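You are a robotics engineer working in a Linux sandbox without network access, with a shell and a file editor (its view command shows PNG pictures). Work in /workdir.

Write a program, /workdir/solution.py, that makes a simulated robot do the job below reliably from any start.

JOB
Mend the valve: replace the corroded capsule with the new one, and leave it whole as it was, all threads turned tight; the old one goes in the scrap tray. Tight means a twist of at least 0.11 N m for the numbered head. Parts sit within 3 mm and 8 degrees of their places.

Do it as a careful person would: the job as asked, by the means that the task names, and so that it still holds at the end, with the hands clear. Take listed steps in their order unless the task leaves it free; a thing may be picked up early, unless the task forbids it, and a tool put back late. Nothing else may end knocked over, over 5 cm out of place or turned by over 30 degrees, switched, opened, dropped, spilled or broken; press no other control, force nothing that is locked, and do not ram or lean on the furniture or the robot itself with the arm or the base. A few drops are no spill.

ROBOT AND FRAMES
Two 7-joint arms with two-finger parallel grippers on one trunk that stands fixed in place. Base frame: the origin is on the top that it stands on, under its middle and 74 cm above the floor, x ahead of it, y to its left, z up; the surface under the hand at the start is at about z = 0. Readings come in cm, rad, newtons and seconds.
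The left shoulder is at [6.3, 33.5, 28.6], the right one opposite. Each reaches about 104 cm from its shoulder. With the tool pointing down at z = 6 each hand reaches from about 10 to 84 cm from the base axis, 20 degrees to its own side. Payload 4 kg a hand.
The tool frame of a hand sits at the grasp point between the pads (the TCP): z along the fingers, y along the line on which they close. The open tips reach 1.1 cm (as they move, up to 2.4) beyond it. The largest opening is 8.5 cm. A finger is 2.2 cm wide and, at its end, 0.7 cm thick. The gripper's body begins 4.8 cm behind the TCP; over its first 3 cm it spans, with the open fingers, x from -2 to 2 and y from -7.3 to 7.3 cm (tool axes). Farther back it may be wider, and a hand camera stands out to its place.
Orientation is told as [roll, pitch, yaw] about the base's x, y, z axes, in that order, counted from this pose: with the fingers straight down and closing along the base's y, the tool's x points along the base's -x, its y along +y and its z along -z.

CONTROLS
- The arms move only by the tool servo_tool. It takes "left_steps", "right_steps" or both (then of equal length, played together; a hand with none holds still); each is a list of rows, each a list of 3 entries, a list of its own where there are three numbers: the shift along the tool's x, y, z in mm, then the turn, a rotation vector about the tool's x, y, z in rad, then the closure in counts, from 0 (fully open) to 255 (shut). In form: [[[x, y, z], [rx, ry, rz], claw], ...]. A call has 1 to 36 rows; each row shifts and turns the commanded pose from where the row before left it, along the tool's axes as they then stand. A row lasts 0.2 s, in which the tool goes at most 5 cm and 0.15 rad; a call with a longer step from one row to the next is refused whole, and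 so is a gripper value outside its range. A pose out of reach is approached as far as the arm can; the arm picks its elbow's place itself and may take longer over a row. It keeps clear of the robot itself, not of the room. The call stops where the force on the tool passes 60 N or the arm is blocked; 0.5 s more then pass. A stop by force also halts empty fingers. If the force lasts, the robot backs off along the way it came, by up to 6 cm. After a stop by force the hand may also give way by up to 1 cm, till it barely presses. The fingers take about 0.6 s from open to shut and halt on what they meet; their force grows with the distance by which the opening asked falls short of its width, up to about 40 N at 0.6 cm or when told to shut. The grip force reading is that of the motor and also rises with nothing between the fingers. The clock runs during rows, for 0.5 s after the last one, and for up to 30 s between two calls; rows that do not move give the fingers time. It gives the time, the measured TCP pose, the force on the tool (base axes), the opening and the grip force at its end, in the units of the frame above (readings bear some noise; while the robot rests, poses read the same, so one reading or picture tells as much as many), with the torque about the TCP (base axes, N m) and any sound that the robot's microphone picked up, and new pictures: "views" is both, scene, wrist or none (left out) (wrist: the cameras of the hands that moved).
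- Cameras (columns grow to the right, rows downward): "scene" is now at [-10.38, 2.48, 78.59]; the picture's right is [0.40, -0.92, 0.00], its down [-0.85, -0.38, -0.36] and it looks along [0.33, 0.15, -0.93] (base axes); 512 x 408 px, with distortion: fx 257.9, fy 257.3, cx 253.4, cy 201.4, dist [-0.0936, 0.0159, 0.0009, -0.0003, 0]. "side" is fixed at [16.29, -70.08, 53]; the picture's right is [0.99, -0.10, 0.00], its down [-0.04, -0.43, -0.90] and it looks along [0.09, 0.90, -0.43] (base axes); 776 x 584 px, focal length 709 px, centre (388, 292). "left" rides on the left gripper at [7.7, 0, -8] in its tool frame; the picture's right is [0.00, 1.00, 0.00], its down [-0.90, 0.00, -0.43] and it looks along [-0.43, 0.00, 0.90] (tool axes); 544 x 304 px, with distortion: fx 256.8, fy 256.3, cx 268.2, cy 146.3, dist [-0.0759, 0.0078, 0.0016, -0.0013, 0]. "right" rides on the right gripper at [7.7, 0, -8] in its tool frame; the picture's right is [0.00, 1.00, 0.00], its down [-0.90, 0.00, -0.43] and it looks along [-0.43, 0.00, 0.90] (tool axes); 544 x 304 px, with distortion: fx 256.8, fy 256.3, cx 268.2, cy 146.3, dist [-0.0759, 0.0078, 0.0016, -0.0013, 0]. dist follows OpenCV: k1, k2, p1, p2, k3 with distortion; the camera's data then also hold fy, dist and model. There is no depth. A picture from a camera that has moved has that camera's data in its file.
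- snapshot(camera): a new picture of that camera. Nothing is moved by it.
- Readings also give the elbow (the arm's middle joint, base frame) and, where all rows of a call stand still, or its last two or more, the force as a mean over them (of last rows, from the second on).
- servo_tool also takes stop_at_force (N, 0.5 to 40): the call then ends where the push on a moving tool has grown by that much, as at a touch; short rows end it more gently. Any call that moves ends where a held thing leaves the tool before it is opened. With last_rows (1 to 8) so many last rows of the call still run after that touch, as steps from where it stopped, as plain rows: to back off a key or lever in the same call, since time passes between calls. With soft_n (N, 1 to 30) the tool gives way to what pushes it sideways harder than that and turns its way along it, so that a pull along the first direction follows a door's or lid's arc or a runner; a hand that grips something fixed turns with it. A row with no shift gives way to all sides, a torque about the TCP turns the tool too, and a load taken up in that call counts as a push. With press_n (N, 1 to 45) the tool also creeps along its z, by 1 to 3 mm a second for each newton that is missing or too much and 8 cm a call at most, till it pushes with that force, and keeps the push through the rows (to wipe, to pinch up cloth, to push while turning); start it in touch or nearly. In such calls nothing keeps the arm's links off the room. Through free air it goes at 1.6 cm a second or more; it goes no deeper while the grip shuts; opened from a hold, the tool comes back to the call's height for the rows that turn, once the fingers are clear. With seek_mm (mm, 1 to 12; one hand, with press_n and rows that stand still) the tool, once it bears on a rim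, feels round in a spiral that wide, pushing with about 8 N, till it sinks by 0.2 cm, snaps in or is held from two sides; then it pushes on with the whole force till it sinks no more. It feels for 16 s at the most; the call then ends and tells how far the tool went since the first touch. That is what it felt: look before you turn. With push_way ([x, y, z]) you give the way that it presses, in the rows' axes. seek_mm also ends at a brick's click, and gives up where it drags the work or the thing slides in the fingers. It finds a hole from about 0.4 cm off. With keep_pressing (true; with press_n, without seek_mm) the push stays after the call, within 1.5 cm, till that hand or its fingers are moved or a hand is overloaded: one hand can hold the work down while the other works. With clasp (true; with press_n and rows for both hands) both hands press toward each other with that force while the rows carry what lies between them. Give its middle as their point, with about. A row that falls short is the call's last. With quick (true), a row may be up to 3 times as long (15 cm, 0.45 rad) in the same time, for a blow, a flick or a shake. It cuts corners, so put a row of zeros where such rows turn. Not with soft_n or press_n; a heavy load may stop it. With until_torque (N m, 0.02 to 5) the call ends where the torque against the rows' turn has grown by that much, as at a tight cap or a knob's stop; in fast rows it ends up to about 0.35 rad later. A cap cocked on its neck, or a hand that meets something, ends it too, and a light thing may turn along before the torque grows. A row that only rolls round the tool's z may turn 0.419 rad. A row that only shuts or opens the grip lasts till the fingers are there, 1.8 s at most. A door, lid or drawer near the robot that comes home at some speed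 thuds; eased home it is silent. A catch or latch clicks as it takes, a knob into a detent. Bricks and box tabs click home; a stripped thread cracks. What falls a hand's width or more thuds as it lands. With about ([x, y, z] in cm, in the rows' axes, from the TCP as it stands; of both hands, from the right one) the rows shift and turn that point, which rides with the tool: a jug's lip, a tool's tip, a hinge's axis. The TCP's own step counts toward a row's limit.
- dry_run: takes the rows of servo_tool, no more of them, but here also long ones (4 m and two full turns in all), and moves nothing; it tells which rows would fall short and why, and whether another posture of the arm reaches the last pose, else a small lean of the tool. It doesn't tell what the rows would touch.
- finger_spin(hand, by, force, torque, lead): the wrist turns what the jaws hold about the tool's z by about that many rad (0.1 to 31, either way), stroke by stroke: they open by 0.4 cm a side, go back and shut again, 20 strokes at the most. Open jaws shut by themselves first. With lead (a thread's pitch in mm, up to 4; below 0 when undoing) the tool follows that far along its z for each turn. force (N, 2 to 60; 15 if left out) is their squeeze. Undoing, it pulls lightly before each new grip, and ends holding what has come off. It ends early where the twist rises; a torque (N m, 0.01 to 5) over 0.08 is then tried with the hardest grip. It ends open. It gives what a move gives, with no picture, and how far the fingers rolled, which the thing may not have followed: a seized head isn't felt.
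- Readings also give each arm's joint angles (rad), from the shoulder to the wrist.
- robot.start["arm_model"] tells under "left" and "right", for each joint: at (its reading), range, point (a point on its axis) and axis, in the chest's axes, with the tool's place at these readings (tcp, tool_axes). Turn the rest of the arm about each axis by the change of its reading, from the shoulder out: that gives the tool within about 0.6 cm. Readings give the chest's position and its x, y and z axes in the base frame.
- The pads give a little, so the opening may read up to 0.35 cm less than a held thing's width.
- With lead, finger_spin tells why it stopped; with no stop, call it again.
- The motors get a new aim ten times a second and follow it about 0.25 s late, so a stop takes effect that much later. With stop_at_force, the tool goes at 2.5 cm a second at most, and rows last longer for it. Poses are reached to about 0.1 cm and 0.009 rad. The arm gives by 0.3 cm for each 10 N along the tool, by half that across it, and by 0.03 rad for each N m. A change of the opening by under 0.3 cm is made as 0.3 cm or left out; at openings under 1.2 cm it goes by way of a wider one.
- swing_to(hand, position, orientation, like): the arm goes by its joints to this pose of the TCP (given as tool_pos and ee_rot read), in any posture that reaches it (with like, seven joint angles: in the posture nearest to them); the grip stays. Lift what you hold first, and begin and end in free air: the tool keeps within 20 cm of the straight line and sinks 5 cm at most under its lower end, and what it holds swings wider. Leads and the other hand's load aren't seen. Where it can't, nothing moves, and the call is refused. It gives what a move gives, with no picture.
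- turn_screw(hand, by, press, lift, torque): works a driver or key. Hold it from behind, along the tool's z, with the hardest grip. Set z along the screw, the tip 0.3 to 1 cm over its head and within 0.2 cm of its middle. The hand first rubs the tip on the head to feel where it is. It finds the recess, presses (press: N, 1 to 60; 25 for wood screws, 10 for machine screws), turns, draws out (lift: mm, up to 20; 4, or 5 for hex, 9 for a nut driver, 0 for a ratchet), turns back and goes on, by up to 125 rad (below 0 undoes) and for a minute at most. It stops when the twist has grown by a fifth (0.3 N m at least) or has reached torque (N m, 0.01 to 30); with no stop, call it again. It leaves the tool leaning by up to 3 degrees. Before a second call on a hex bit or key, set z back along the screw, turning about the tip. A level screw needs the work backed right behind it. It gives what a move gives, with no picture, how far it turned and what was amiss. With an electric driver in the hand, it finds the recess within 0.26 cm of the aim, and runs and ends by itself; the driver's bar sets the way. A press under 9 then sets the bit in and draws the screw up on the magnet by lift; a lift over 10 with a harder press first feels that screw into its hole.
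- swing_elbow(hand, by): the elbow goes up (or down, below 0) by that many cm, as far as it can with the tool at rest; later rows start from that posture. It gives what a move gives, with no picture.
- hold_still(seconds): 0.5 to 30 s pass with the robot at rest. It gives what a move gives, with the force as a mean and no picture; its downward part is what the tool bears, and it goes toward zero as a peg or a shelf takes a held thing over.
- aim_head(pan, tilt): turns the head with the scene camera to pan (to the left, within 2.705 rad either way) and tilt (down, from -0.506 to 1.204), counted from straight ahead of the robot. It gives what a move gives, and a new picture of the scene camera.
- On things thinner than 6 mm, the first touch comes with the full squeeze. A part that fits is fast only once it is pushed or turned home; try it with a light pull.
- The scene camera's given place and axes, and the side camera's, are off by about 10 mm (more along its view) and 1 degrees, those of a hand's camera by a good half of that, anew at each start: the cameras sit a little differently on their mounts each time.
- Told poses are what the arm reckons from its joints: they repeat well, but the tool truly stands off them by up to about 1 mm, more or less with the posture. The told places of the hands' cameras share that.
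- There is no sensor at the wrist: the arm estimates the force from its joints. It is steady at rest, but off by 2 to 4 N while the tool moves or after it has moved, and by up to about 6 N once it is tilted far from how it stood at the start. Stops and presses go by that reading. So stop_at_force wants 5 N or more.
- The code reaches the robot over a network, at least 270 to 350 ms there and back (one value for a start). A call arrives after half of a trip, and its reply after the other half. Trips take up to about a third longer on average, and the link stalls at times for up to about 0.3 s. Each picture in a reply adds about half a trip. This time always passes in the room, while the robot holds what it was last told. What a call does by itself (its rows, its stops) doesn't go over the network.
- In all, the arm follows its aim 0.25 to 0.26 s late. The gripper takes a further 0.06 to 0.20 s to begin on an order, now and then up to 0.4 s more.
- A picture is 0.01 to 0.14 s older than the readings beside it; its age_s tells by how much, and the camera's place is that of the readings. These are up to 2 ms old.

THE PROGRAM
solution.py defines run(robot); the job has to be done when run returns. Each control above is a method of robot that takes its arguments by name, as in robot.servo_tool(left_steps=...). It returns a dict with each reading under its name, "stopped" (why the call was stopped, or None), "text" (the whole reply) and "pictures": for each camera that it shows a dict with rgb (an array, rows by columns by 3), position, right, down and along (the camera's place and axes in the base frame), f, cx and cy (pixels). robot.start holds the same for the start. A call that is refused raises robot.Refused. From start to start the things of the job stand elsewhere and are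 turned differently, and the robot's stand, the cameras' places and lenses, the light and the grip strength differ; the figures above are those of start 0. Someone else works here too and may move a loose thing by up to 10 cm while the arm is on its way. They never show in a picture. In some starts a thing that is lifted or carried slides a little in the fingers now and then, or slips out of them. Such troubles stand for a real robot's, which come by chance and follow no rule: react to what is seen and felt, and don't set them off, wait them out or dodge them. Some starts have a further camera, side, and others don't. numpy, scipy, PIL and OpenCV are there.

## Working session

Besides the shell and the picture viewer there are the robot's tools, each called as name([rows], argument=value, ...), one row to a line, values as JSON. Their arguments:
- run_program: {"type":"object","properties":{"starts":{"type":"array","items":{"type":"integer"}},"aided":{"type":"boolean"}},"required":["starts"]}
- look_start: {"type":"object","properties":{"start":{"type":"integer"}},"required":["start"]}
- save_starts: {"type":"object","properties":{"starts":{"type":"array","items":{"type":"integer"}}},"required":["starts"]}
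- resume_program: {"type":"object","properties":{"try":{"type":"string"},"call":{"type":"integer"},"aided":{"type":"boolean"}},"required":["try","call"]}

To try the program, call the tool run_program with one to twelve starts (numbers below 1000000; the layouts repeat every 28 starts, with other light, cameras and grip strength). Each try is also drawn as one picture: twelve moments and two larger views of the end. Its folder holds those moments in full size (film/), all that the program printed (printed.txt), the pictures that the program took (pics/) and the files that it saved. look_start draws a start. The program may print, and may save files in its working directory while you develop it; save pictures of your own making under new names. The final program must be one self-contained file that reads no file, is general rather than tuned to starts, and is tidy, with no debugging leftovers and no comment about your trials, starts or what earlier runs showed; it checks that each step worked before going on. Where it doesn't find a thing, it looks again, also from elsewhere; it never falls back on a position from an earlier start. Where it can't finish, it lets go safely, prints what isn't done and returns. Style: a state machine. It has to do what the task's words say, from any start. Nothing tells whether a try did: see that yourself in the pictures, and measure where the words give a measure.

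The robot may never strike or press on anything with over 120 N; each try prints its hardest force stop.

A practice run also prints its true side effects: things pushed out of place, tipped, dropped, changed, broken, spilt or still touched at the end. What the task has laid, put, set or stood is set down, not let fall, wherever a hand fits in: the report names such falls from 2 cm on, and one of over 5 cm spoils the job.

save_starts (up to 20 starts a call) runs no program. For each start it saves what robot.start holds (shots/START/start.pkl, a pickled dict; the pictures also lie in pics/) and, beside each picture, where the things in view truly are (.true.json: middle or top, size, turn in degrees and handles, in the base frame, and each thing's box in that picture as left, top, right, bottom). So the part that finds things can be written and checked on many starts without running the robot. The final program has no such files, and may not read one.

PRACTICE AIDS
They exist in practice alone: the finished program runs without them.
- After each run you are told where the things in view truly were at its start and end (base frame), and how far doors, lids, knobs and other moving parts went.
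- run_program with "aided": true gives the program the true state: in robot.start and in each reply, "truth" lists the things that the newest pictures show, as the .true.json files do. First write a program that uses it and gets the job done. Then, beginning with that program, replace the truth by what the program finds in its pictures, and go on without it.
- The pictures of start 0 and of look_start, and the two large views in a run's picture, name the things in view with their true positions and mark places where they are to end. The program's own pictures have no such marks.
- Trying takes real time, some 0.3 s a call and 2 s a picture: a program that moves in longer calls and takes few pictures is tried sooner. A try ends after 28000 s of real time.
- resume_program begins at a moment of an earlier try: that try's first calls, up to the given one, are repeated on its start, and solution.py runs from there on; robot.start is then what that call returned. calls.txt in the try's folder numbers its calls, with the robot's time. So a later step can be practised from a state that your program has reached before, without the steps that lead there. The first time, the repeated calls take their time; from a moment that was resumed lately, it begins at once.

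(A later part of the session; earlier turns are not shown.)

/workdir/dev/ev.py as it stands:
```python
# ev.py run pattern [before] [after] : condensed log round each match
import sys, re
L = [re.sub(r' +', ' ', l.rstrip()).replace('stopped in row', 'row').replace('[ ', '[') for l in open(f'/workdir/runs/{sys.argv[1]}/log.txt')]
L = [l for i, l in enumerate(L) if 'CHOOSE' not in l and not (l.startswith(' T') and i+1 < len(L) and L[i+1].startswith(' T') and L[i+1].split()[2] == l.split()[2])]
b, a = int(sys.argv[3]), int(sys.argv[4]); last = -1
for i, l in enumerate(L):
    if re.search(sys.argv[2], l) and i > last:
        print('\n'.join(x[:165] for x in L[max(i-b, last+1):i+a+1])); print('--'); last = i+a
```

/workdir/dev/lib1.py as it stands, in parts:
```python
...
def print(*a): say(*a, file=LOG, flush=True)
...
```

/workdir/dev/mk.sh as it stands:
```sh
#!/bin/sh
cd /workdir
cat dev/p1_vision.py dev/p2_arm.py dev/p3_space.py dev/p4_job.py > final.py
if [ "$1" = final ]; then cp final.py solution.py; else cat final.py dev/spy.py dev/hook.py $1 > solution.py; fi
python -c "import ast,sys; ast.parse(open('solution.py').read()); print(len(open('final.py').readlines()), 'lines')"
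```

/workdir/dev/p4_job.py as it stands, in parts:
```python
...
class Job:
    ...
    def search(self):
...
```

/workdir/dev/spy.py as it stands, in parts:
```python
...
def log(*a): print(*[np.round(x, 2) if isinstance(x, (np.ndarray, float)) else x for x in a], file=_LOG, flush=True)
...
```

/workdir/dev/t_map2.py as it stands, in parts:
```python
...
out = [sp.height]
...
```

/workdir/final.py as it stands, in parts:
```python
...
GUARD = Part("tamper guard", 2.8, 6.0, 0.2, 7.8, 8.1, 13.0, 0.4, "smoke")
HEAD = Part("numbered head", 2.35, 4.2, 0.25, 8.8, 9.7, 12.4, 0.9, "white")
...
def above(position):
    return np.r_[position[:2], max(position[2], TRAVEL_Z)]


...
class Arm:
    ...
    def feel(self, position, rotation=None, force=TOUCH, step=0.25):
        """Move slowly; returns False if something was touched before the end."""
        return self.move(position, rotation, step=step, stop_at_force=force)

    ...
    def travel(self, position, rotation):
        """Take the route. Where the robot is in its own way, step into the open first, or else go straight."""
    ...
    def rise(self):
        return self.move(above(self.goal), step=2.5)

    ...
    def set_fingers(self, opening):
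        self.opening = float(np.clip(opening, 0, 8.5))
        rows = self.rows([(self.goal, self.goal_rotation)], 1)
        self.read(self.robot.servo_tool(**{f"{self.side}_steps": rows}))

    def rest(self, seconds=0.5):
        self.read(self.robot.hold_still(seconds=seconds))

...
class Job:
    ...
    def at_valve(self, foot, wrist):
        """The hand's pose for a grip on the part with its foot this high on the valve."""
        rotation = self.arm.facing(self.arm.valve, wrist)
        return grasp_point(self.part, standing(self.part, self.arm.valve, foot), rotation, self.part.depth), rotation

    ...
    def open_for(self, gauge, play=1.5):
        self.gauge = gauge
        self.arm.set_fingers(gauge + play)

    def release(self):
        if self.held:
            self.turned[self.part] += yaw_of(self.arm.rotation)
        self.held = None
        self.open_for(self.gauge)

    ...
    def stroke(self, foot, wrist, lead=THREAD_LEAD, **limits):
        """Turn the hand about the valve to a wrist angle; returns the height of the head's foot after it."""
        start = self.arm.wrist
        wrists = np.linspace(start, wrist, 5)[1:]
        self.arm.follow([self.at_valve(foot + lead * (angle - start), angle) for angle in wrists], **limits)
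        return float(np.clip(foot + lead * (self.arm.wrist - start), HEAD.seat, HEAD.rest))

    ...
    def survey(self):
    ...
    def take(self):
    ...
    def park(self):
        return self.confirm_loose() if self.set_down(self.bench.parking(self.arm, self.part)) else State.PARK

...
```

run_program(starts=[196,197,198,199,200,201,202,203,204,205,206,207], aided=true)

```text
start 196: the program ran to its end; ended at 732 s after 295 calls; force stops 0; side effects: none; picture: runs/032_start196/film.png
truly, at the start (base frame, cm): capsule middle [31.3, 9.0, 1.6], turned -56.0 degrees; numbered head middle [23.0, 9.0, 10.9], turned -90.0 degrees; tamper guard middle [23.0, 9.0, 10.8], turned -90.0 degrees; scrap top [18.2, -3.4, 0.4], turned -100.0 degrees; leaflet middle [56.0, -2.5, 13.3], turned -77.0 degrees; scrap tray middle [18.2, -3.4, 1.1], turned -100.0 degrees; white lead plug middle [24.8, 25.6, 0.7], turned -180.0 degrees; black lead plug middle [29.6, 41.4, 0.7], turned 180.0 degrees; white lead middle [24.6, 37.0, 0.3]; yellow lead plug middle [20.0, 29.7, 0.7], turned 180.0 degrees
truly, at the end (base frame, cm): capsule middle [23.1, 9.0, 10.4], turned 79.0 degrees; numbered head middle [23.0, 9.0, 10.9], turned -84.0 degrees; tamper guard middle [23.0, 9.0, 10.8], turned -90.0 degrees; corroded capsule middle [18.1, -3.5, 2.0], turned -99.0 degrees; scrap top [18.2, -3.4, 0.4], turned -100.0 degrees; white lead plug middle [24.8, 48.5, 0.7], turned 0.0 degrees; black lead plug middle [29.6, 41.4, 0.7], turned 180.0 degrees
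The valve is mended, and the corroded capsule is in the scrap tray.
surv take park take unsc park take park take scra find:new pick fit find:pre pick fit find:num pick fit scre find:tam pick fit snap insp

start 197: the program ran to its end; ended at 804 s after 291 calls; force stops 0; side effects: none; picture: runs/032_start197/film.png
truly, at the start (base frame, cm): capsule middle [36.3, -7.0, 1.6], turned -63.0 degrees; numbered head middle [23.0, -6.0, 10.9], turned -90.0 degrees; tamper guard middle [23.0, -6.0, 10.8], turned -90.0 degrees; scrap top [26.3, -20.0, 0.4], turned -62.0 degrees; leaflet middle [54.0, -12.3, 13.3], turned -80.0 degrees; folded teal t-shirt middle [60.8, -55.0, 3.1], turned 1.0 degrees; folded blue t-shirt middle [60.5, -55.9, 1.0], turned -1.0 degrees; scrap tray middle [26.3, -20.0, 1.1], turned -62.0 degrees; white lead plug middle [24.8, 10.6, 0.7], turned -180.0 degrees
truly, at the end (base frame, cm): capsule middle [23.0, -6.0, 10.4], turned -32.0 degrees; numbered head middle [23.0, -6.0, 10.9], turned -164.0 degrees; tamper guard middle [23.0, -6.0, 10.8], turned -91.0 degrees; corroded capsule middle [26.3, -20.0, 2.0], turned -47.0 degrees; scrap top [26.3, -20.0, 0.4], turned -62.0 degrees; grey lead plug middle [24.8, 42.3, 0.7], turned 180.0 degrees
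The valve is mended, and the corroded capsule is in the scrap tray.
surv take park take unsc park take park take scra find:new pick fit find:pre pick fit find:num pick fit scre find:tam pick fit snap insp

start 198: the program ran to its end; ended at 1034 s after 402 calls; force stops 0; side effects: none; picture: runs/032_start198/film.png
truly, at the start (base frame, cm): capsule middle [32.1, -21.7, 1.6], turned -125.0 degrees; numbered head middle [23.0, -11.0, 10.9], turned -90.0 degrees; tamper guard middle [23.0, -11.0, 10.8], turned -90.0 degrees; scrap top [11.1, -13.2, 0.4], turned 45.0 degrees; leaflet middle [61.4, -5.7, 13.3], turned -90.0 degrees; folded teal t-shirt middle [60.8, -60.0, 3.1], turned 1.0 degrees; folded blue t-shirt middle [60.5, -60.9, 1.0], turned -1.0 degrees; white lead plug middle [24.8, 5.6, 0.7], turned -180.0 degrees
truly, at the end (base frame, cm): capsule middle [23.0, -11.0, 10.4], turned -130.0 degrees; numbered head middle [23.0, -11.0, 10.9], turned 13.0 degrees; tamper guard middle [23.0, -11.0, 10.8], turned -90.0 degrees; corroded capsule middle [10.8, -13.2, 2.0], turned -105.0 degrees; scrap top [11.1, -13.3, 0.4], turned 45.0 degrees
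The valve is mended, and the corroded capsule is in the scrap tray.
surv take park take unsc park reco:num find:num sear:num sear:num take park take scra find:new pick fit find:pre pick fit find:num sear:num pick sear:num pick park find:num sear:num pick park find:num sear:num pick fit scre find:tam pick fit snap insp

start 199: the program ran to its end; ended at 753 s after 296 calls; force stops 0; side effects: none; picture: runs/032_start199/film.png
truly, at the start (base frame, cm): capsule middle [15.5, 10.9, 1.6], turned 171.0 degrees; numbered head middle [23.0, 9.0, 10.9], turned -90.0 degrees; tamper guard middle [23.0, 9.0, 10.8], turned -90.0 degrees; scrap top [24.8, -5.5, 0.4], turned -78.0 degrees; leaflet middle [53.4, 1.2, 13.3], turned -89.0 degrees; black lead plug middle [29.6, 41.4, 0.7], turned 180.0 degrees; scrap tray middle [24.8, -5.5, 1.1], turned -78.0 degrees; white lead middle [24.6, 37.0, 0.3]; white lead plug middle [24.8, 25.6, 0.7], turned -180.0 degrees; white lead plug middle [24.8, 48.5, 0.7], turned 0.0 degrees; yellow lead plug middle [20.0, 29.7, 0.7], turned 180.0 degrees; grey lead plug middle [24.8, 57.3, 0.7], turned 180.0 degrees
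truly, at the end (base frame, cm): capsule middle [23.0, 9.1, 10.4], turned 127.0 degrees; numbered head middle [23.0, 9.0, 10.9], turned -90.0 degrees; tamper guard middle [23.0, 9.0, 10.8], turned -90.0 degrees; corroded capsule middle [24.6, -5.6, 2.0], turned -90.0 degrees; scrap top [24.8, -5.5, 0.4], turned -78.0 degrees; grey lead plug middle [24.8, 57.3, 0.7], turned 180.0 degrees; white lead plug middle [24.8, 48.5, 0.7], turned 0.0 degrees; black lead plug middle [29.6, 41.4, 0.7], turned 180.0 degrees
The valve is mended, and the corroded capsule is in the scrap tray.
surv take park take unsc park take reco:pre take park take scra find:new pick fit find:pre sear:pre pick fit find:num pick fit scre find:tam pick fit snap insp

start 200: the program ran to its end; ended at 726 s after 290 calls; force stops 0; side effects: none; picture: runs/032_start200/film.png
truly, at the start (base frame, cm): capsule middle [3.4, 15.9, 1.6], turned 107.0 degrees; numbered head middle [23.0, 9.0, 10.9], turned -90.0 degrees; tamper guard middle [23.0, 9.0, 10.8], turned -90.0 degrees; scrap top [18.1, -1.6, 0.4], turned -115.0 degrees; leaflet middle [51.5, 1.4, 13.3], turned -91.0 degrees; black lead plug middle [29.6, 41.4, 0.7], turned 180.0 degrees; white lead plug middle [24.8, 48.5, 0.7], turned 0.0 degrees; white lead middle [24.6, 37.0, 0.3]; grey lead plug middle [24.8, 57.3, 0.7], turned 180.0 degrees; white lead plug middle [24.8, 25.6, 0.7], turned -180.0 degrees; yellow lead plug middle [20.0, 29.7, 0.7], turned 180.0 degrees
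truly, at the end (base frame, cm): capsule middle [23.0, 9.0, 10.4], turned -124.0 degrees; numbered head middle [23.0, 9.0, 10.9], turned -89.0 degrees; tamper guard middle [23.0, 9.0, 10.8], turned -90.0 degrees; corroded capsule middle [18.2, -1.6, 2.0], turned -100.0 degrees; scrap top [18.1, -1.6, 0.4], turned -115.0 degrees; grey lead plug middle [24.8, 57.3, 0.7], turned 180.0 degrees; white lead plug middle [24.8, 48.5, 0.7], turned 0.0 degrees; black lead plug middle [29.6, 41.4, 0.7], turned 180.0 degrees
The valve is mended, and the corroded capsule is in the scrap tray.
surv take park take unsc park take park take scra find:new pick fit find:pre pick fit find:num pick fit scre find:tam pick fit snap insp

start 201: the program ran to its end; ended at 732 s after 284 calls; force stops 0; side effects: none; picture: runs/032_start201/film.png
truly, at the start (base frame, cm): capsule middle [8.3, 12.2, 1.6], turned 175.0 degrees; numbered head middle [23.0, 4.0, 10.9], turned -90.0 degrees; tamper guard middle [23.0, 4.0, 10.8], turned -90.0 degrees; scrap top [21.0, -6.9, 0.4], turned 99.0 degrees; leaflet middle [58.2, -1.4, 13.3], turned -83.0 degrees; white lead plug middle [24.8, 20.6, 0.7], turned -180.0 degrees; scrap tray middle [21.0, -6.9, 1.1], turned 99.0 degrees; yellow lead plug middle [20.0, 24.7, 0.7], turned 180.0 degrees; white lead middle [24.6, 32.0, 0.3]; black lead plug middle [29.6, 36.4, 0.7], turned 180.0 degrees
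truly, at the end (base frame, cm): capsule middle [23.0, 4.1, 10.4], turned 131.0 degrees; numbered head middle [23.0, 4.0, 10.9], turned -93.0 degrees; tamper guard middle [23.0, 4.0, 10.8], turned -90.0 degrees; corroded capsule middle [21.0, -7.0, 2.0], turned -84.0 degrees; scrap top [21.0, -6.9, 0.4], turned 99.0 degrees; grey lead plug middle [24.8, 52.3, 0.7], turned 180.0 degrees; white lead plug middle [24.8, 43.5, 0.7], turned 0.0 degrees
The valve is mended, and the corroded capsule is in the scrap tray.
surv take park take unsc park take park take scra find:new pick fit find:pre pick fit find:num pick fit scre find:tam pick fit snap insp

start 202: the program ran to its end; ended at 756 s after 305 calls; force stops 0; side effects: none; picture: runs/032_start202/film.png
truly, at the start (base frame, cm): capsule middle [14.1, 5.9, 1.6], turned -123.0 degrees; numbered head middle [23.0, -1.0, 10.9], turned -90.0 degrees; tamper guard middle [23.0, -1.0, 10.8], turned -90.0 degrees; scrap top [34.5, -7.9, 0.4], turned -99.0 degrees; leaflet middle [55.4, -10.7, 13.3], turned -92.0 degrees; white lead plug middle [24.8, 15.6, 0.7], turned -180.0 degrees; scrap tray middle [34.5, -7.9, 1.1], turned -99.0 degrees; yellow lead plug middle [20.0, 19.7, 0.7], turned 180.0 degrees; white lead middle [24.6, 27.0, 0.3]; black lead plug middle [29.6, 31.4, 0.7], turned 180.0 degrees
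truly, at the end (base frame, cm): capsule middle [23.0, -1.1, 10.4], turned -147.0 degrees; numbered head middle [23.0, -1.0, 10.9], turned -100.0 degrees; tamper guard middle [23.0, -1.0, 10.8], turned -91.0 degrees; corroded capsule middle [34.4, -7.7, 2.0], turned -83.0 degrees; scrap top [34.5, -7.9, 0.4], turned -99.0 degrees; grey lead plug middle [24.8, 47.3, 0.7], turned 180.0 degrees
The valve is mended, and the corroded capsule is in the scrap tray.
surv take park take unsc park take park take scra find:new pick fit find:pre pick fit find:num pick fit scre find:tam pick fit snap insp

start 203: the program ran to its end; ended at 793 s after 313 calls; force stops 0; side effects: none; picture: runs/032_start203/film.png
truly, at the start (base frame, cm): capsule middle [6.8, 7.7, 1.6], turned 59.0 degrees; numbered head middle [23.0, 9.0, 10.9], turned -90.0 degrees; tamper guard middle [23.0, 9.0, 10.8], turned -90.0 degrees; scrap top [30.5, -2.0, 0.4], turned -124.0 degrees; leaflet middle [52.9, -2.2, 13.3], turned -84.0 degrees; black lead plug middle [29.6, 41.4, 0.7], turned -180.0 degrees; scrap tray middle [30.5, -2.0, 1.1], turned -124.0 degrees; white lead middle [24.6, 37.0, 0.3]; white lead plug middle [24.8, 48.5, 0.7], turned 0.0 degrees; white lead plug middle [24.8, 25.6, 0.7], turned -180.0 degrees
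truly, at the end (base frame, cm): capsule middle [23.0, 9.1, 10.4], turned 72.0 degrees; numbered head middle [23.0, 9.0, 10.9], turned -89.0 degrees; tamper guard middle [23.0, 9.0, 10.8], turned -90.0 degrees; corroded capsule middle [30.6, -2.0, 2.0], turned -118.0 degrees; scrap top [30.5, -2.0, 0.4], turned -124.0 degrees; grey lead plug middle [24.8, 57.3, 0.7], turned -180.0 degrees; white lead plug middle [24.8, 48.5, 0.7], turned 0.0 degrees; black lead plug middle [29.6, 41.4, 0.7], turned -180.0 degrees
The valve is mended, and the corroded capsule is in the scrap tray.
surv take park take unsc park take park take scra find:new pick fit find:pre pick sear:pre sear:pre pick fit find:num pick fit scre find:tam pick fit snap insp

start 204: the program ran to its end; ended at 713 s after 277 calls; force stops 0; side effects: none; picture: runs/032_start204/film.png
truly, at the start (base frame, cm): capsule middle [22.1, 8.7, 1.6], turned 53.0 degrees; numbered head middle [23.0, -1.0, 10.9], turned -90.0 degrees; tamper guard middle [23.0, -1.0, 10.8], turned -90.0 degrees; scrap top [16.7, -14.0, 0.4], turned -81.0 degrees; leaflet middle [57.0, -8.4, 13.3], turned -84.0 degrees; white lead plug middle [24.8, 15.6, 0.7], turned -180.0 degrees; black lead plug middle [29.6, 31.4, 0.7], turned 180.0 degrees; white lead middle [24.6, 27.0, 0.3]; yellow lead plug middle [20.0, 19.7, 0.7], turned 180.0 degrees; scrap tray middle [16.7, -14.0, 1.1], turned -81.0 degrees; white lead plug middle [24.8, 38.5, 0.7], turned 0.0 degrees
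truly, at the end (base frame, cm): capsule middle [23.0, -1.0, 10.4], turned -124.0 degrees; numbered head middle [23.0, -1.0, 10.9], turned -95.0 degrees; tamper guard middle [23.0, -1.0, 10.8], turned -91.0 degrees; corroded capsule middle [16.6, -13.9, 2.0], turned -79.0 degrees; scrap top [16.7, -14.0, 0.4], turned -81.0 degrees; grey lead plug middle [24.8, 47.3, 0.7], turned 180.0 degrees
The valve is mended, and the corroded capsule is in the scrap tray.
surv take park take unsc park take park take scra find:new pick fit find:pre pick fit find:num pick fit scre find:tam pick fit snap insp

start 205: the program ran to its end; ended at 710 s after 279 calls; force stops 0; side effects: none; picture: runs/032_start205/film.png
truly, at the start (base frame, cm): capsule middle [32.9, 18.0, 1.6], turned -135.0 degrees; numbered head middle [18.4, 5.7, 10.9], turned 135.0 degrees; tamper guard middle [18.4, 5.7, 10.8], turned 135.0 degrees; scrap top [14.2, -5.5, 0.4], turned 73.0 degrees; yellow lead plug middle [35.2, -6.9, 0.7], turned 45.0 degrees; white lead plug middle [28.8, -7.3, 0.7], turned 45.0 degrees; white lead middle [37.0, -15.3, 0.3]; black lead plug middle [36.6, -21.9, 0.7], turned 45.0 degrees
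truly, at the end (base frame, cm): capsule middle [18.4, 5.7, 10.4], turned -125.0 degrees; numbered head middle [18.4, 5.7, 10.9], turned 134.0 degrees; tamper guard middle [18.4, 5.7, 10.8], turned 135.0 degrees; corroded capsule middle [14.1, -5.3, 2.0], turned 113.0 degrees; scrap top [14.2, -5.5, 0.4], turned 73.0 degrees
The valve is mended, and the corroded capsule is in the scrap tray.
surv take park take unsc park take park take scra find:new pick fit find:pre pick fit find:num pick fit scre find:tam pick fit snap insp

start 206: the program ran to its end; ended at 882 s after 325 calls; force stops 0; side effects: none; picture: runs/032_start206/film.png
truly, at the start (base frame, cm): capsule middle [29.0, 6.9, 1.6], turned 43.0 degrees; numbered head middle [23.0, -1.0, 10.9], turned -90.0 degrees; tamper guard middle [23.0, -1.0, 10.8], turned -90.0 degrees; scrap top [21.1, -16.6, 0.4], turned -82.0 degrees; leaflet middle [50.1, -11.0, 13.3], turned -107.0 degrees; white lead plug middle [24.8, 15.6, 0.7], turned -180.0 degrees; black lead plug middle [29.6, 31.4, 0.7], turned 180.0 degrees; white lead middle [24.6, 27.0, 0.3]; yellow lead plug middle [20.0, 19.7, 0.7], turned 180.0 degrees; folded teal t-shirt middle [60.8, -50.0, 3.1], turned 1.0 degrees; folded blue t-shirt middle [60.5, -50.9, 1.0], turned -1.0 degrees
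truly, at the end (base frame, cm): capsule middle [23.0, -0.9, 10.4], turned 17.0 degrees; numbered head middle [23.0, -1.0, 10.9], turned -94.0 degrees; tamper guard middle [23.0, -1.0, 10.8], turned -90.0 degrees; corroded capsule middle [19.7, -16.9, 2.0], turned -147.0 degrees; scrap top [21.1, -16.6, 0.4], turned -82.0 degrees; grey lead plug middle [24.8, 47.3, 0.7], turned 180.0 degrees
The valve is mended, and the corroded capsule is in the scrap tray.
surv take park take unsc park take park take scra find:new pick fit find:pre pick fit find:num pick fit scre find:tam pick sear:tam pick sear:tam sear:tam pick fit snap insp

start 207: the program ran to its end; ended at 711 s after 281 calls; force stops 0; side effects: none; picture: runs/032_start207/film.png
truly, at the start (base frame, cm): capsule middle [14.2, -7.4, 1.6], turned -80.0 degrees; numbered head middle [23.0, 4.0, 10.9], turned -90.0 degrees; tamper guard middle [23.0, 4.0, 10.8], turned -90.0 degrees; scrap top [26.8, -9.3, 0.4], turned -70.0 degrees; leaflet middle [53.0, -3.9, 13.3], turned -98.0 degrees; white lead plug middle [24.8, 20.6, 0.7], turned -180.0 degrees; yellow lead plug middle [20.0, 24.7, 0.7], turned 180.0 degrees; scrap tray middle [26.8, -9.3, 1.1], turned -70.0 degrees; white lead middle [24.6, 32.0, 0.3]; black lead plug middle [29.6, 36.4, 0.7], turned 180.0 degrees
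truly, at the end (base frame, cm): capsule middle [23.0, 4.0, 10.4], turned -53.0 degrees; numbered head middle [23.0, 4.0, 10.9], turned -92.0 degrees; tamper guard middle [23.0, 4.0, 10.8], turned -90.0 degrees; corroded capsule middle [26.7, -9.4, 2.0], turned -118.0 degrees; scrap top [26.8, -9.3, 0.4], turned -70.0 degrees; grey lead plug middle [24.8, 52.3, 0.7], turned 180.0 degrees; white lead plug middle [24.8, 43.5, 0.7], turned 0.0 degrees
The valve is mended, and the corroded capsule is in the scrap tray.
surv take park take unsc park take park take scra find:new pick fit find:pre pick fit find:num pick fit scre find:tam pick fit snap insp
```

```bash
cd /workdir && cat > dev/sum.py <<'E'
import re,glob,sys
for d in sorted(glob.glob('/workdir/runs/%s*'%sys.argv[1])):
    L=[re.sub(' +',' ',l.rstrip()) for l in open(d+'/log.txt')]
    st=''; tw=[]; snap=None; offers=0; F=0
    for l in L:
        if l.startswith('=='): st=l.split()[2]
        if st=='SCREW' and 'release' in l: tw.append(re.search(r'twist (\S+)',l).group(1))
        if st=='FIT' and ' held' in l: offers+=1
        m=re.search(r'F \[(.*?)\]',l)
        if m: F=max(F,max(abs(float(x)) for x in m.group(1).split(',')))
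    cal=[re.findall(r'\[(.*?)\]',l)[-1].split() for l in L if ' cal ' in l and '[' in l]
    print(d.split('_')[-1],'twist',' '.join(tw[-3:]),'n',len(tw),'offers',offers,'Fmax',F,'cal',max(abs(float(x)) for c in cal for x in c),'reach',sum('out of reach' in l for l in L),'SW',sum(' SW ' in l for l in L),'POST',sum('POSTURE' in l for l in L),'leant',sum('leant' in l for l in L),'novalve',sum('on_valve' in l and 'False' in l for l in L))
E
python dev/sum.py 032; python dev/ev.py 032_start199 "RECOVER" 5 4; python dev/ev.py 032_start203 "SEARCH" 7 2 | head -14;  python dev/ev.py 032_start206 "SEARCH" 7 2 | head -24
```

```text
start196 twist -0.02 -0.14 0.45 n 9 offers 4 Fmax 30.6 cal 0.02 reach 0 SW 1 POST 0 leant 0 novalve 0
start197 twist 0.02 -0.02 0.3 n 7 offers 4 Fmax 22.3 cal 0.05 reach 0 SW 0 POST 0 leant 0 novalve 0
start198 twist 0.03 0.21 0.33 n 9 offers 4 Fmax 28.5 cal 0.05 reach 1 SW 0 POST 2 leant 0 novalve 2
start199 twist 0.06 0.05 0.39 n 8 offers 4 Fmax 14.9 cal 0.05 reach 0 SW 0 POST 0 leant 0 novalve 0
start200 twist 0.0 0.19 0.39 n 8 offers 4 Fmax 24.4 cal 0.03 reach 0 SW 0 POST 0 leant 0 novalve 0
start201 twist -0.06 -0.01 0.48 n 8 offers 4 Fmax 18.0 cal 0.07 reach 0 SW 0 POST 0 leant 0 novalve 0
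start202 twist -0.03 0.2 0.34 n 9 offers 6 Fmax 21.0 cal 0.05 reach 0 SW 1 POST 0 leant 0 novalve 0
start203 twist 0.0 -0.03 0.43 n 8 offers 6 Fmax 29.5 cal 0.04 reach 0 SW 0 POST 0 leant 0 novalve 0
start204 twist 0.1 -0.02 0.48 n 7 offers 4 Fmax 21.8 cal 0.03 reach 0 SW 0 POST 0 leant 0 novalve 0
start205 twist -0.01 -0.02 0.4 n 7 offers 4 Fmax 30.2 cal 0.06 reach 0 SW 0 POST 0 leant 0 novalve 0
start206 twist 0.16 0.1 0.55 n 8 offers 4 Fmax 20.8 cal 0.05 reach 0 SW 1 POST 0 leant 0 novalve 0
start207 twist -0.03 -0.01 0.57 n 7 offers 4 Fmax 25.7 cal 0.04 reach 0 SW 1 POST 0 leant 0 novalve 0
 # 100 r 300.1 [32.02, -15.95, 3.36] [0.0, -0.005, -1.742] F [1.1, -0.9, 0.0] Mz 0.29 w 4.55 row 6 (right hand): TOUCH
 release [32.02 -15.97 0.06] twist 0.01 wrist 0.8
 sight numbered 1 4 1.85 [32.01 -16.06 2.1 0. 0. 1. ] err [0.01 -0.06 0. ] tilt 0
== 104 TAKE pressure cup right 305.1
 # 107 r 314.1 [23.11, 9.01, 15.96] [-0.003, 0.002, -1.146] F [-0.9, -0.3, -0.3] Mz 0.01 w 4.29 row 15 (right hand): TOUCH
== 107 RECOVER pressure cup right 314.1
 on_valve pressure cup True
== 113 TAKE pressure cup right 322.0
 T 120 pressure cup [23.0, 9.1, 20.3] -90.0 0
 T 120 corroded capsule [23.0, 9.0, 10.4] -90.0 0
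--
 on_valve new capsule True
== 167 FIND pressure cup right 434.8
 sight pressure 1 13 1.97 [18.1 21.01 0.85 0. 0. 1. ] err [0.1 -0.09 -0.05] tilt 0
== 169 PICK pressure cup right 437.4
 plan -0.1 [18.1 21.01 2.61 0. 0. 0.73 2.8 1.5 0.12 3.38] call 170
 T 173 pressure cup [25.1, 19.0, 0.9] -125.0 0
 sight pressure 1 4 0.0 None err None tilt 0
== 176 SEARCH pressure cup right 454.7
 sight pressure 3 15 1.85 [25.12 18.97 0.85 0. 0. 1. ] err [0.02 -0.03 -0.05] tilt 0
== 182 SEARCH pressure cup right 472.2
--
 release [23.09 -1.22 8.76] twist 0.55 wrist 0.98
 on_valve numbered head True
== 256 FIND tamper guard right 702.5
 sight tamper 1 13 1.74 [7.01 -12.99 3. 0. 0. 1. ] err [0.01 0.01 0. ] tilt 0
== 259 PICK tamper guard left 717.1
 plan -0.1 [7.01 -12.99 4.61 -1. 0. 0.61 5.6 1.5 0.14 2.54] call 260
 # 263 l 725.3 [6.94, -12.97, 17.28] [-0.003, 0.003, 0.588] F [-1.3, -1.0, 1.7] Mz -0.13 w 7.16 row 11 (left hand): TOUCH
== 265 SEARCH tamper guard left 727.9
 sight tamper 3 15 1.67 [6.99 -12.93 3. 0. 0. 1. ] err [-0.01 0.07 0. ] tilt 0
== 271 PICK tamper guard left 743.7
--
 plan -0.1 [6.99 -12.93 4.61 -0.2 0. 0.61 5.6 1.5 0.14 2.6 ] call 272
 T 276 tamper guard [10.5, -6.4, 3.0] -137.0 0
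 sight tamper 1 4 0.0 None err None tilt 0
 T 277 tamper guard [11.7, -4.2, 3.0] -138.0 0
== 278 SEARCH tamper guard left 760.9
 sight tamper 3 15 1.41 [11.71 -4.23 3. 0. 0. 1. ] err [0.01 -0.03 0. ] tilt 0
== 284 SEARCH tamper guard left 778.2
--
```

```bash
cd /workdir && cat > /tmp/x.py <<'E'


def run(robot):
    j = Job(robot); j.survey(); j.part = GUARD; j.take(); j.park(); j.part = HEAD
    a = j.arm; j.open_for(4.7)
    p, R = j.at_valve(HEAD.seat, 1.2); a.travel(above(p), R); a.feel(p, step=.5)
    a.set_fingers(0); a.rest(); m0 = a.moment[2]; out = []
    for k in range(22):
        j.stroke(HEAD.seat, 1.2 - .1*(k+1), lead=0); a.rest()
        out.append(f'{a.moment[2]-m0:.2f}' + (a.heard or '')); a.heard = ''
    print(' '.join(out), a.reply[a.side+'_gripper_force'])
    j.release(); a.rise()
E
cat final.py /tmp/x.py > solution.py
```

```text
(no output)
```

run_program(starts=[207,197], aided=true)

```text
start 207: the program ran to its end; ended at 241 s after 108 calls; force stops 0; side effects: none; picture: runs/033_start207/film.png
truly, at the start (base frame, cm): capsule middle [14.2, -7.4, 1.6], turned -80.0 degrees; numbered head middle [23.0, 4.0, 10.9], turned -90.0 degrees; tamper guard middle [23.0, 4.0, 10.8], turned -90.0 degrees; scrap top [26.8, -9.3, 0.4], turned -70.0 degrees; leaflet middle [53.0, -3.9, 13.3], turned -98.0 degrees; white lead plug middle [24.8, 20.6, 0.7], turned -180.0 degrees; yellow lead plug middle [20.0, 24.7, 0.7], turned 180.0 degrees; scrap tray middle [26.8, -9.3, 1.1], turned -70.0 degrees; white lead middle [24.6, 32.0, 0.3]; black lead plug middle [29.6, 36.4, 0.7], turned 180.0 degrees
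truly, at the end (base frame, cm): capsule middle [14.2, -7.4, 1.6], turned -80.0 degrees; numbered head middle [23.0, 4.0, 10.9], turned -90.0 degrees; tamper guard middle [11.0, 12.9, 3.0], turned -37.0 degrees; scrap top [26.8, -9.3, 0.4], turned -70.0 degrees; scrap tray middle [26.8, -9.3, 1.1], turned -70.0 degrees; white lead plug middle [24.8, 20.6, 0.7], turned -180.0 degrees; yellow lead plug middle [20.0, 24.7, 0.7], turned 180.0 degrees; leaflet middle [53.0, -3.9, 13.3], turned -98.0 degrees; white lead middle [24.6, 32.0, 0.3]; black lead plug middle [29.6, 36.4, 0.7], turned 180.0 degrees; grey lead plug middle [24.8, 52.3, 0.7], turned 180.0 degrees; white lead plug middle [24.8, 43.5, 0.7], turned 0.0 degrees
1.46 pop 1.07 0.77 0.55 0.50 1.37 1.03 0.80 0.52 0.25 1.26 0.79 0.64 0.36 0.17 1.28 0.96 0.87 0.59 0.38 0.78 1.23 43.7

start 197: the program ran to its end; ended at 249 s after 108 calls; force stops 0; side effects: none; picture: runs/033_start197/film.png
truly, at the start (base frame, cm): capsule middle [36.3, -7.0, 1.6], turned -63.0 degrees; numbered head middle [23.0, -6.0, 10.9], turned -90.0 degrees; tamper guard middle [23.0, -6.0, 10.8], turned -90.0 degrees; scrap top [26.3, -20.0, 0.4], turned -62.0 degrees; leaflet middle [54.0, -12.3, 13.3], turned -80.0 degrees; folded teal t-shirt middle [60.8, -55.0, 3.1], turned 1.0 degrees; folded blue t-shirt middle [60.5, -55.9, 1.0], turned -1.0 degrees; scrap tray middle [26.3, -20.0, 1.1], turned -62.0 degrees; white lead plug middle [24.8, 10.6, 0.7], turned -180.0 degrees
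truly, at the end (base frame, cm): capsule middle [36.3, -7.0, 1.6], turned -63.0 degrees; numbered head middle [23.0, -6.0, 10.9], turned -90.0 degrees; tamper guard middle [10.0, -13.0, 3.0], turned -108.0 degrees; scrap top [26.3, -20.0, 0.4], turned -62.0 degrees; scrap tray middle [26.3, -20.0, 1.1], turned -62.0 degrees; white lead plug middle [24.8, 10.6, 0.7], turned -180.0 degrees; yellow lead plug middle [20.0, 14.7, 0.7], turned 180.0 degrees; leaflet middle [54.0, -12.3, 13.3], turned -80.0 degrees; white lead middle [24.6, 22.0, 0.3]; black lead plug middle [29.6, 26.4, 0.7], turned 180.0 degrees
0.71 pop 0.40 0.47 1.26 0.95 0.74 0.42 0.82 1.33 1.08 0.80 0.43 0.38 1.16 0.97 0.74 0.50 0.24 1.09 1.01 0.81 0.49 48.0
```

```bash
cd /workdir && sh dev/mk.sh
```

```text
1427 lines
```

run_program(starts=[208,209,210,211,212,213,214,215], aided=true)

```text
start 208: the program ran to its end; ended at 1447 s after 566 calls; force stops 0; side effects: none; picture: runs/034_start208/film.png
truly, at the start (base frame, cm): capsule middle [16.3, 17.4, 1.6], turned 17.0 degrees; numbered head middle [23.0, 9.0, 10.9], turned -90.0 degrees; tamper guard middle [23.0, 9.0, 10.8], turned -90.0 degrees; scrap top [27.3, -6.5, 0.4], turned -104.0 degrees; leaflet middle [56.5, 1.4, 13.3], turned -80.0 degrees; black lead plug middle [29.6, 41.4, 0.7], turned 180.0 degrees; white lead plug middle [24.8, 48.5, 0.7], turned 0.0 degrees; grey lead plug middle [24.8, 57.3, 0.7], turned 180.0 degrees; scrap tray middle [27.3, -6.5, 1.1], turned -104.0 degrees; white lead middle [24.6, 37.0, 0.3]
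truly, at the end (base frame, cm): capsule middle [23.0, 8.9, 10.4], turned 156.0 degrees; numbered head middle [23.0, 9.0, 10.9], turned -90.0 degrees; tamper guard middle [23.0, 9.0, 10.8], turned -90.0 degrees; corroded capsule middle [27.3, -6.6, 2.0], turned -119.0 degrees; scrap top [27.3, -6.5, 0.4], turned -104.0 degrees; grey lead plug middle [24.8, 57.3, 0.7], turned 180.0 degrees; white lead plug middle [24.8, 48.5, 0.7], turned 0.0 degrees; black lead plug middle [29.6, 41.4, 0.7], turned 180.0 degrees
The valve is mended, and the corroded capsule is in the scrap tray.
surv take park take unsc park take park take scra find:new pick reco:new find:new sear:new pick park find:new sear:new pick park reco:new find:new sear:new pick park reco:new find:new sear:new pick sear:new pick sear:new pick park find:new sear:new pick sear:new sear:new pick park find:new sear:new pick park find:new sear:new pick park find:new sear:new pick fit find:pre pick fit find:num pick fit scre find:tam pick fit snap insp

start 209: the program ran to its end; ended at 1068 s after 401 calls; force stops 0; side effects: none; picture: runs/034_start209/film.png
truly, at the start (base frame, cm): capsule middle [18.0, 6.0, 1.6], turned 136.0 degrees; numbered head middle [23.0, -1.0, 10.9], turned -90.0 degrees; tamper guard middle [23.0, -1.0, 10.8], turned -90.0 degrees; scrap top [33.2, -11.8, 0.4], turned -123.0 degrees; leaflet middle [58.3, -1.2, 13.3], turned -98.0 degrees; white lead plug middle [24.8, 15.6, 0.7], turned -180.0 degrees; black lead plug middle [29.6, 31.4, 0.7], turned 180.0 degrees; white lead middle [24.6, 27.0, 0.3]; yellow lead plug middle [20.0, 19.7, 0.7], turned 180.0 degrees; scrap tray middle [33.2, -11.8, 1.1], turned -123.0 degrees; white lead plug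 middle [24.8, 38.5, 0.7], turned 0.0 degrees
truly, at the end (base frame, cm): capsule middle [23.0, -1.0, 10.4], turned -130.0 degrees; numbered head middle [23.0, -1.0, 10.9], turned -92.0 degrees; tamper guard middle [23.0, -1.0, 10.8], turned -90.0 degrees; corroded capsule middle [33.2, -11.6, 2.0], turned -96.0 degrees; scrap top [33.2, -11.8, 0.4], turned -123.0 degrees; grey lead plug middle [24.8, 47.3, 0.7], turned 180.0 degrees
The valve is mended, and the corroded capsule is in the scrap tray.
surv take park take unsc park take park park take scra find:new pick park find:new pick fit find:pre pick fit find:num pick fit scre reco:num take unsc park find:num sear:num pick fit scre find:tam pick fit snap insp

start 210: the program ran to its end; ended at 740 s after 295 calls; force stops 0; side effects: none; picture: runs/034_start210/film.png
truly, at the start (base frame, cm): capsule middle [24.8, 9.9, 1.6], turned -32.0 degrees; numbered head middle [23.0, -1.0, 10.9], turned -90.0 degrees; tamper guard middle [23.0, -1.0, 10.8], turned -90.0 degrees; scrap top [27.0, -14.1, 0.4], turned -73.0 degrees; leaflet middle [57.7, -13.1, 13.3], turned -79.0 degrees; scrap tray middle [27.0, -14.1, 1.1], turned -73.0 degrees; white lead plug middle [24.8, 15.6, 0.7], turned -180.0 degrees; yellow lead plug middle [20.0, 19.7, 0.7], turned 180.0 degrees; white lead middle [24.6, 27.0, 0.3]; black lead plug middle [29.6, 31.4, 0.7], turned 180.0 degrees
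truly, at the end (base frame, cm): capsule middle [23.0, -0.9, 10.4], turned -13.0 degrees; numbered head middle [23.0, -1.0, 10.9], turned -91.0 degrees; tamper guard middle [23.0, -1.0, 10.8], turned -91.0 degrees; corroded capsule middle [27.1, -14.2, 2.0], turned -119.0 degrees; scrap top [27.0, -14.1, 0.4], turned -73.0 degrees; grey lead plug middle [24.8, 47.3, 0.7], turned 180.0 degrees
The valve is mended, and the corroded capsule is in the scrap tray.
surv take park take unsc park take park take scra find:new pick fit find:pre pick fit find:num pick fit scre find:tam pick fit snap insp

start 211: the program ran to its end; ended at 723 s after 291 calls; force stops 0; side effects: none; picture: runs/034_start211/film.png
truly, at the start (base frame, cm): capsule middle [15.1, 1.3, 1.6], turned 0.0 degrees; numbered head middle [23.0, 9.0, 10.9], turned -90.0 degrees; tamper guard middle [23.0, 9.0, 10.8], turned -90.0 degrees; scrap top [28.2, -2.2, 0.4], turned -84.0 degrees; leaflet middle [54.8, -1.7, 13.3], turned -99.0 degrees; scrap tray middle [28.2, -2.2, 1.1], turned -84.0 degrees; white lead plug middle [24.8, 25.6, 0.7], turned -180.0 degrees; yellow lead plug middle [20.0, 29.7, 0.7], turned 180.0 degrees; white lead middle [24.6, 37.0, 0.3]
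truly, at the end (base frame, cm): capsule middle [22.9, 9.0, 10.4], turned 119.0 degrees; numbered head middle [23.0, 9.0, 10.9], turned -89.0 degrees; tamper guard middle [23.0, 9.0, 10.8], turned -90.0 degrees; corroded capsule middle [28.5, -2.4, 2.0], turned -127.0 degrees; scrap top [28.2, -2.2, 0.4], turned -84.0 degrees; grey lead plug middle [24.8, 57.3, 0.7], turned 180.0 degrees; white lead plug middle [24.8, 48.5, 0.7], turned 0.0 degrees; black lead plug middle [29.6, 41.4, 0.7], turned 180.0 degrees
The valve is mended, and the corroded capsule is in the scrap tray.
surv take park take unsc park take park take scra find:new pick fit find:pre pick fit find:num pick fit scre find:tam pick fit snap insp

start 212: the program ran to its end; ended at 2120 s after 765 calls; force stops 0; side effects: none; picture: runs/034_start212/film.png
truly, at the start (base frame, cm): capsule middle [42.4, 6.3, 1.6], turned -12.0 degrees; numbered head middle [23.0, 9.0, 10.9], turned -90.0 degrees; tamper guard middle [23.0, 9.0, 10.8], turned -90.0 degrees; scrap top [22.7, -7.2, 0.4], turned -96.0 degrees; leaflet middle [61.2, 17.7, 13.3], turned -90.0 degrees; scrap tray middle [22.7, -7.2, 1.1], turned -96.0 degrees; black lead plug middle [29.6, 41.4, 0.7], turned 180.0 degrees; white lead middle [24.6, 37.0, 0.3]
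truly, at the end (base frame, cm): capsule middle [23.0, 9.1, 10.4], turned -37.0 degrees; numbered head middle [23.0, 9.0, 10.9], turned -90.0 degrees; tamper guard middle [39.8, 4.5, 2.8], turned 17.0 degrees; corroded capsule middle [22.7, -7.3, 2.0], turned -112.0 degrees; scrap top [22.7, -7.2, 0.4], turned -96.0 degrees; grey lead plug middle [24.8, 57.3, 0.7], turned 180.0 degrees; white lead plug middle [24.8, 48.5, 0.7], turned 0.0 degrees; black lead plug middle [29.6, 41.4, 0.7], turned 180.0 degrees
Stopped: step SEARCH keeps failing. Not done: fit the tamper guard.
surv take park park reco:tam find:tam sear:tam sear:tam take unsc park take park take scra find:new pick fit find:pre pick fit find:num pick fit scre find:tam sear:tam pick park find:tam sear:tam pick park find:tam sear:tam pick reco:tam find:tam sear:tam sear:tam pick park find:tam sear:tam pick park find:tam sear:tam pick park find:tam sear:tam pick park find:tam sear:tam pick park find:tam sear:tam pick park find:tam sear:tam pick park find:tam sear:tam pick reco:tam find:tam sear:tam pick park find:tam sear:tam pick park find:tam sear:tam pick park find:tam sear:tam pick park find:tam sear:tam pick park find:tam sear:tam pick park reco:tam find:tam

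start 213: the program ran to its end; ended at 777 s after 313 calls; force stops 0; side effects: none; picture: runs/034_start213/film.png
truly, at the start (base frame, cm): capsule middle [29.4, 5.1, 1.6], turned -5.0 degrees; numbered head middle [23.0, -1.0, 10.9], turned -90.0 degrees; tamper guard middle [23.0, -1.0, 10.8], turned -90.0 degrees; scrap top [20.1, -13.0, 0.4], turned -76.0 degrees; leaflet middle [53.0, -7.2, 13.3], turned -76.0 degrees; white lead plug middle [24.8, 15.6, 0.7], turned -180.0 degrees; black lead plug middle [29.6, 31.4, 0.7], turned 180.0 degrees; white lead middle [24.6, 27.0, 0.3]; yellow lead plug middle [20.0, 19.7, 0.7], turned 180.0 degrees; white lead plug middle [24.8, 38.5, 0.7], turned 0.0 degrees; scrap tray middle [20.1, -13.0, 1.1], turned -76.0 degrees
truly, at the end (base frame, cm): capsule middle [23.0, -1.1, 10.4], turned 174.0 degrees; numbered head middle [23.0, -1.0, 10.9], turned -91.0 degrees; tamper guard middle [23.0, -1.0, 10.8], turned -90.0 degrees; corroded capsule middle [19.9, -12.9, 2.0], turned -66.0 degrees; scrap top [20.1, -13.0, 0.4], turned -76.0 degrees; grey lead plug middle [24.8, 47.3, 0.7], turned 180.0 degrees
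The valve is mended, and the corroded capsule is in the scrap tray.
surv take park take unsc park take park take scra find:new pick sear:new sear:new pick fit find:pre pick fit find:num pick fit scre find:tam pick fit snap insp

start 214: the program ran to its end; ended at 852 s after 333 calls; force stops 0; side effects: none; picture: runs/034_start214/film.png
truly, at the start (base frame, cm): capsule middle [8.2, 9.6, 1.6], turned -132.0 degrees; numbered head middle [23.0, 9.0, 10.9], turned -90.0 degrees; tamper guard middle [23.0, 9.0, 10.8], turned -90.0 degrees; scrap top [29.1, -3.5, 0.4], turned -105.0 degrees; scrap tray middle [29.1, -3.5, 1.1], turned -105.0 degrees; leaflet middle [62.5, 3.9, 13.3], turned -90.0 degrees; black lead plug middle [29.6, 41.4, 0.7], turned 180.0 degrees; white lead middle [24.6, 37.0, 0.3]; white lead plug middle [24.8, 48.5, 0.7], turned 0.0 degrees; white lead plug middle [24.8, 25.6, 0.7], turned -180.0 degrees; yellow lead plug middle [20.0, 29.7, 0.7], turned 180.0 degrees; grey lead plug middle [24.8, 57.3, 0.7], turned 180.0 degrees
truly, at the end (base frame, cm): capsule middle [23.0, 9.0, 10.4], turned -94.0 degrees; numbered head middle [23.0, 9.0, 10.9], turned -90.0 degrees; tamper guard middle [23.0, 9.0, 10.8], turned -89.0 degrees; corroded capsule middle [29.2, -3.6, 2.0], turned -118.0 degrees; scrap top [29.1, -3.5, 0.4], turned -105.0 degrees; grey lead plug middle [24.8, 57.3, 0.7], turned 180.0 degrees; white lead plug middle [24.8, 48.5, 0.7], turned 0.0 degrees; black lead plug middle [29.6, 41.4, 0.7], turned 180.0 degrees
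The valve is mended, and the corroded capsule is in the scrap tray.
surv take park take unsc park take park take scra find:new pick fit find:pre pick fit find:num pick fit scre find:tam pick reco:tam find:tam sear:tam sear:tam pick fit snap insp

start 215: the program ran to its end; ended at 790 s after 289 calls; force stops 0; side effects: none; picture: runs/034_start215/film.png
truly, at the start (base frame, cm): capsule middle [18.7, 3.0, 1.6], turned 128.0 degrees; numbered head middle [23.0, -6.0, 10.9], turned -90.0 degrees; tamper guard middle [23.0, -6.0, 10.8], turned -90.0 degrees; scrap top [13.5, -14.2, 0.4], turned -145.0 degrees; leaflet middle [51.2, -15.2, 13.3], turned -90.0 degrees; white lead plug middle [24.8, 10.6, 0.7], turned -180.0 degrees; black lead plug middle [29.6, 26.4, 0.7], turned 180.0 degrees
truly, at the end (base frame, cm): capsule middle [23.0, -6.0, 10.4], turned 37.0 degrees; numbered head middle [23.0, -6.0, 10.9], turned -89.0 degrees; tamper guard middle [23.0, -6.0, 10.8], turned -91.0 degrees; corroded capsule middle [13.5, -14.1, 2.0], turned -116.0 degrees; scrap top [13.5, -14.2, 0.4], turned -145.0 degrees
The valve is mended, and the corroded capsule is in the scrap tray.
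surv take park take unsc park take park take scra find:new pick fit find:pre pick fit find:num pick fit scre find:tam pick fit snap insp
```

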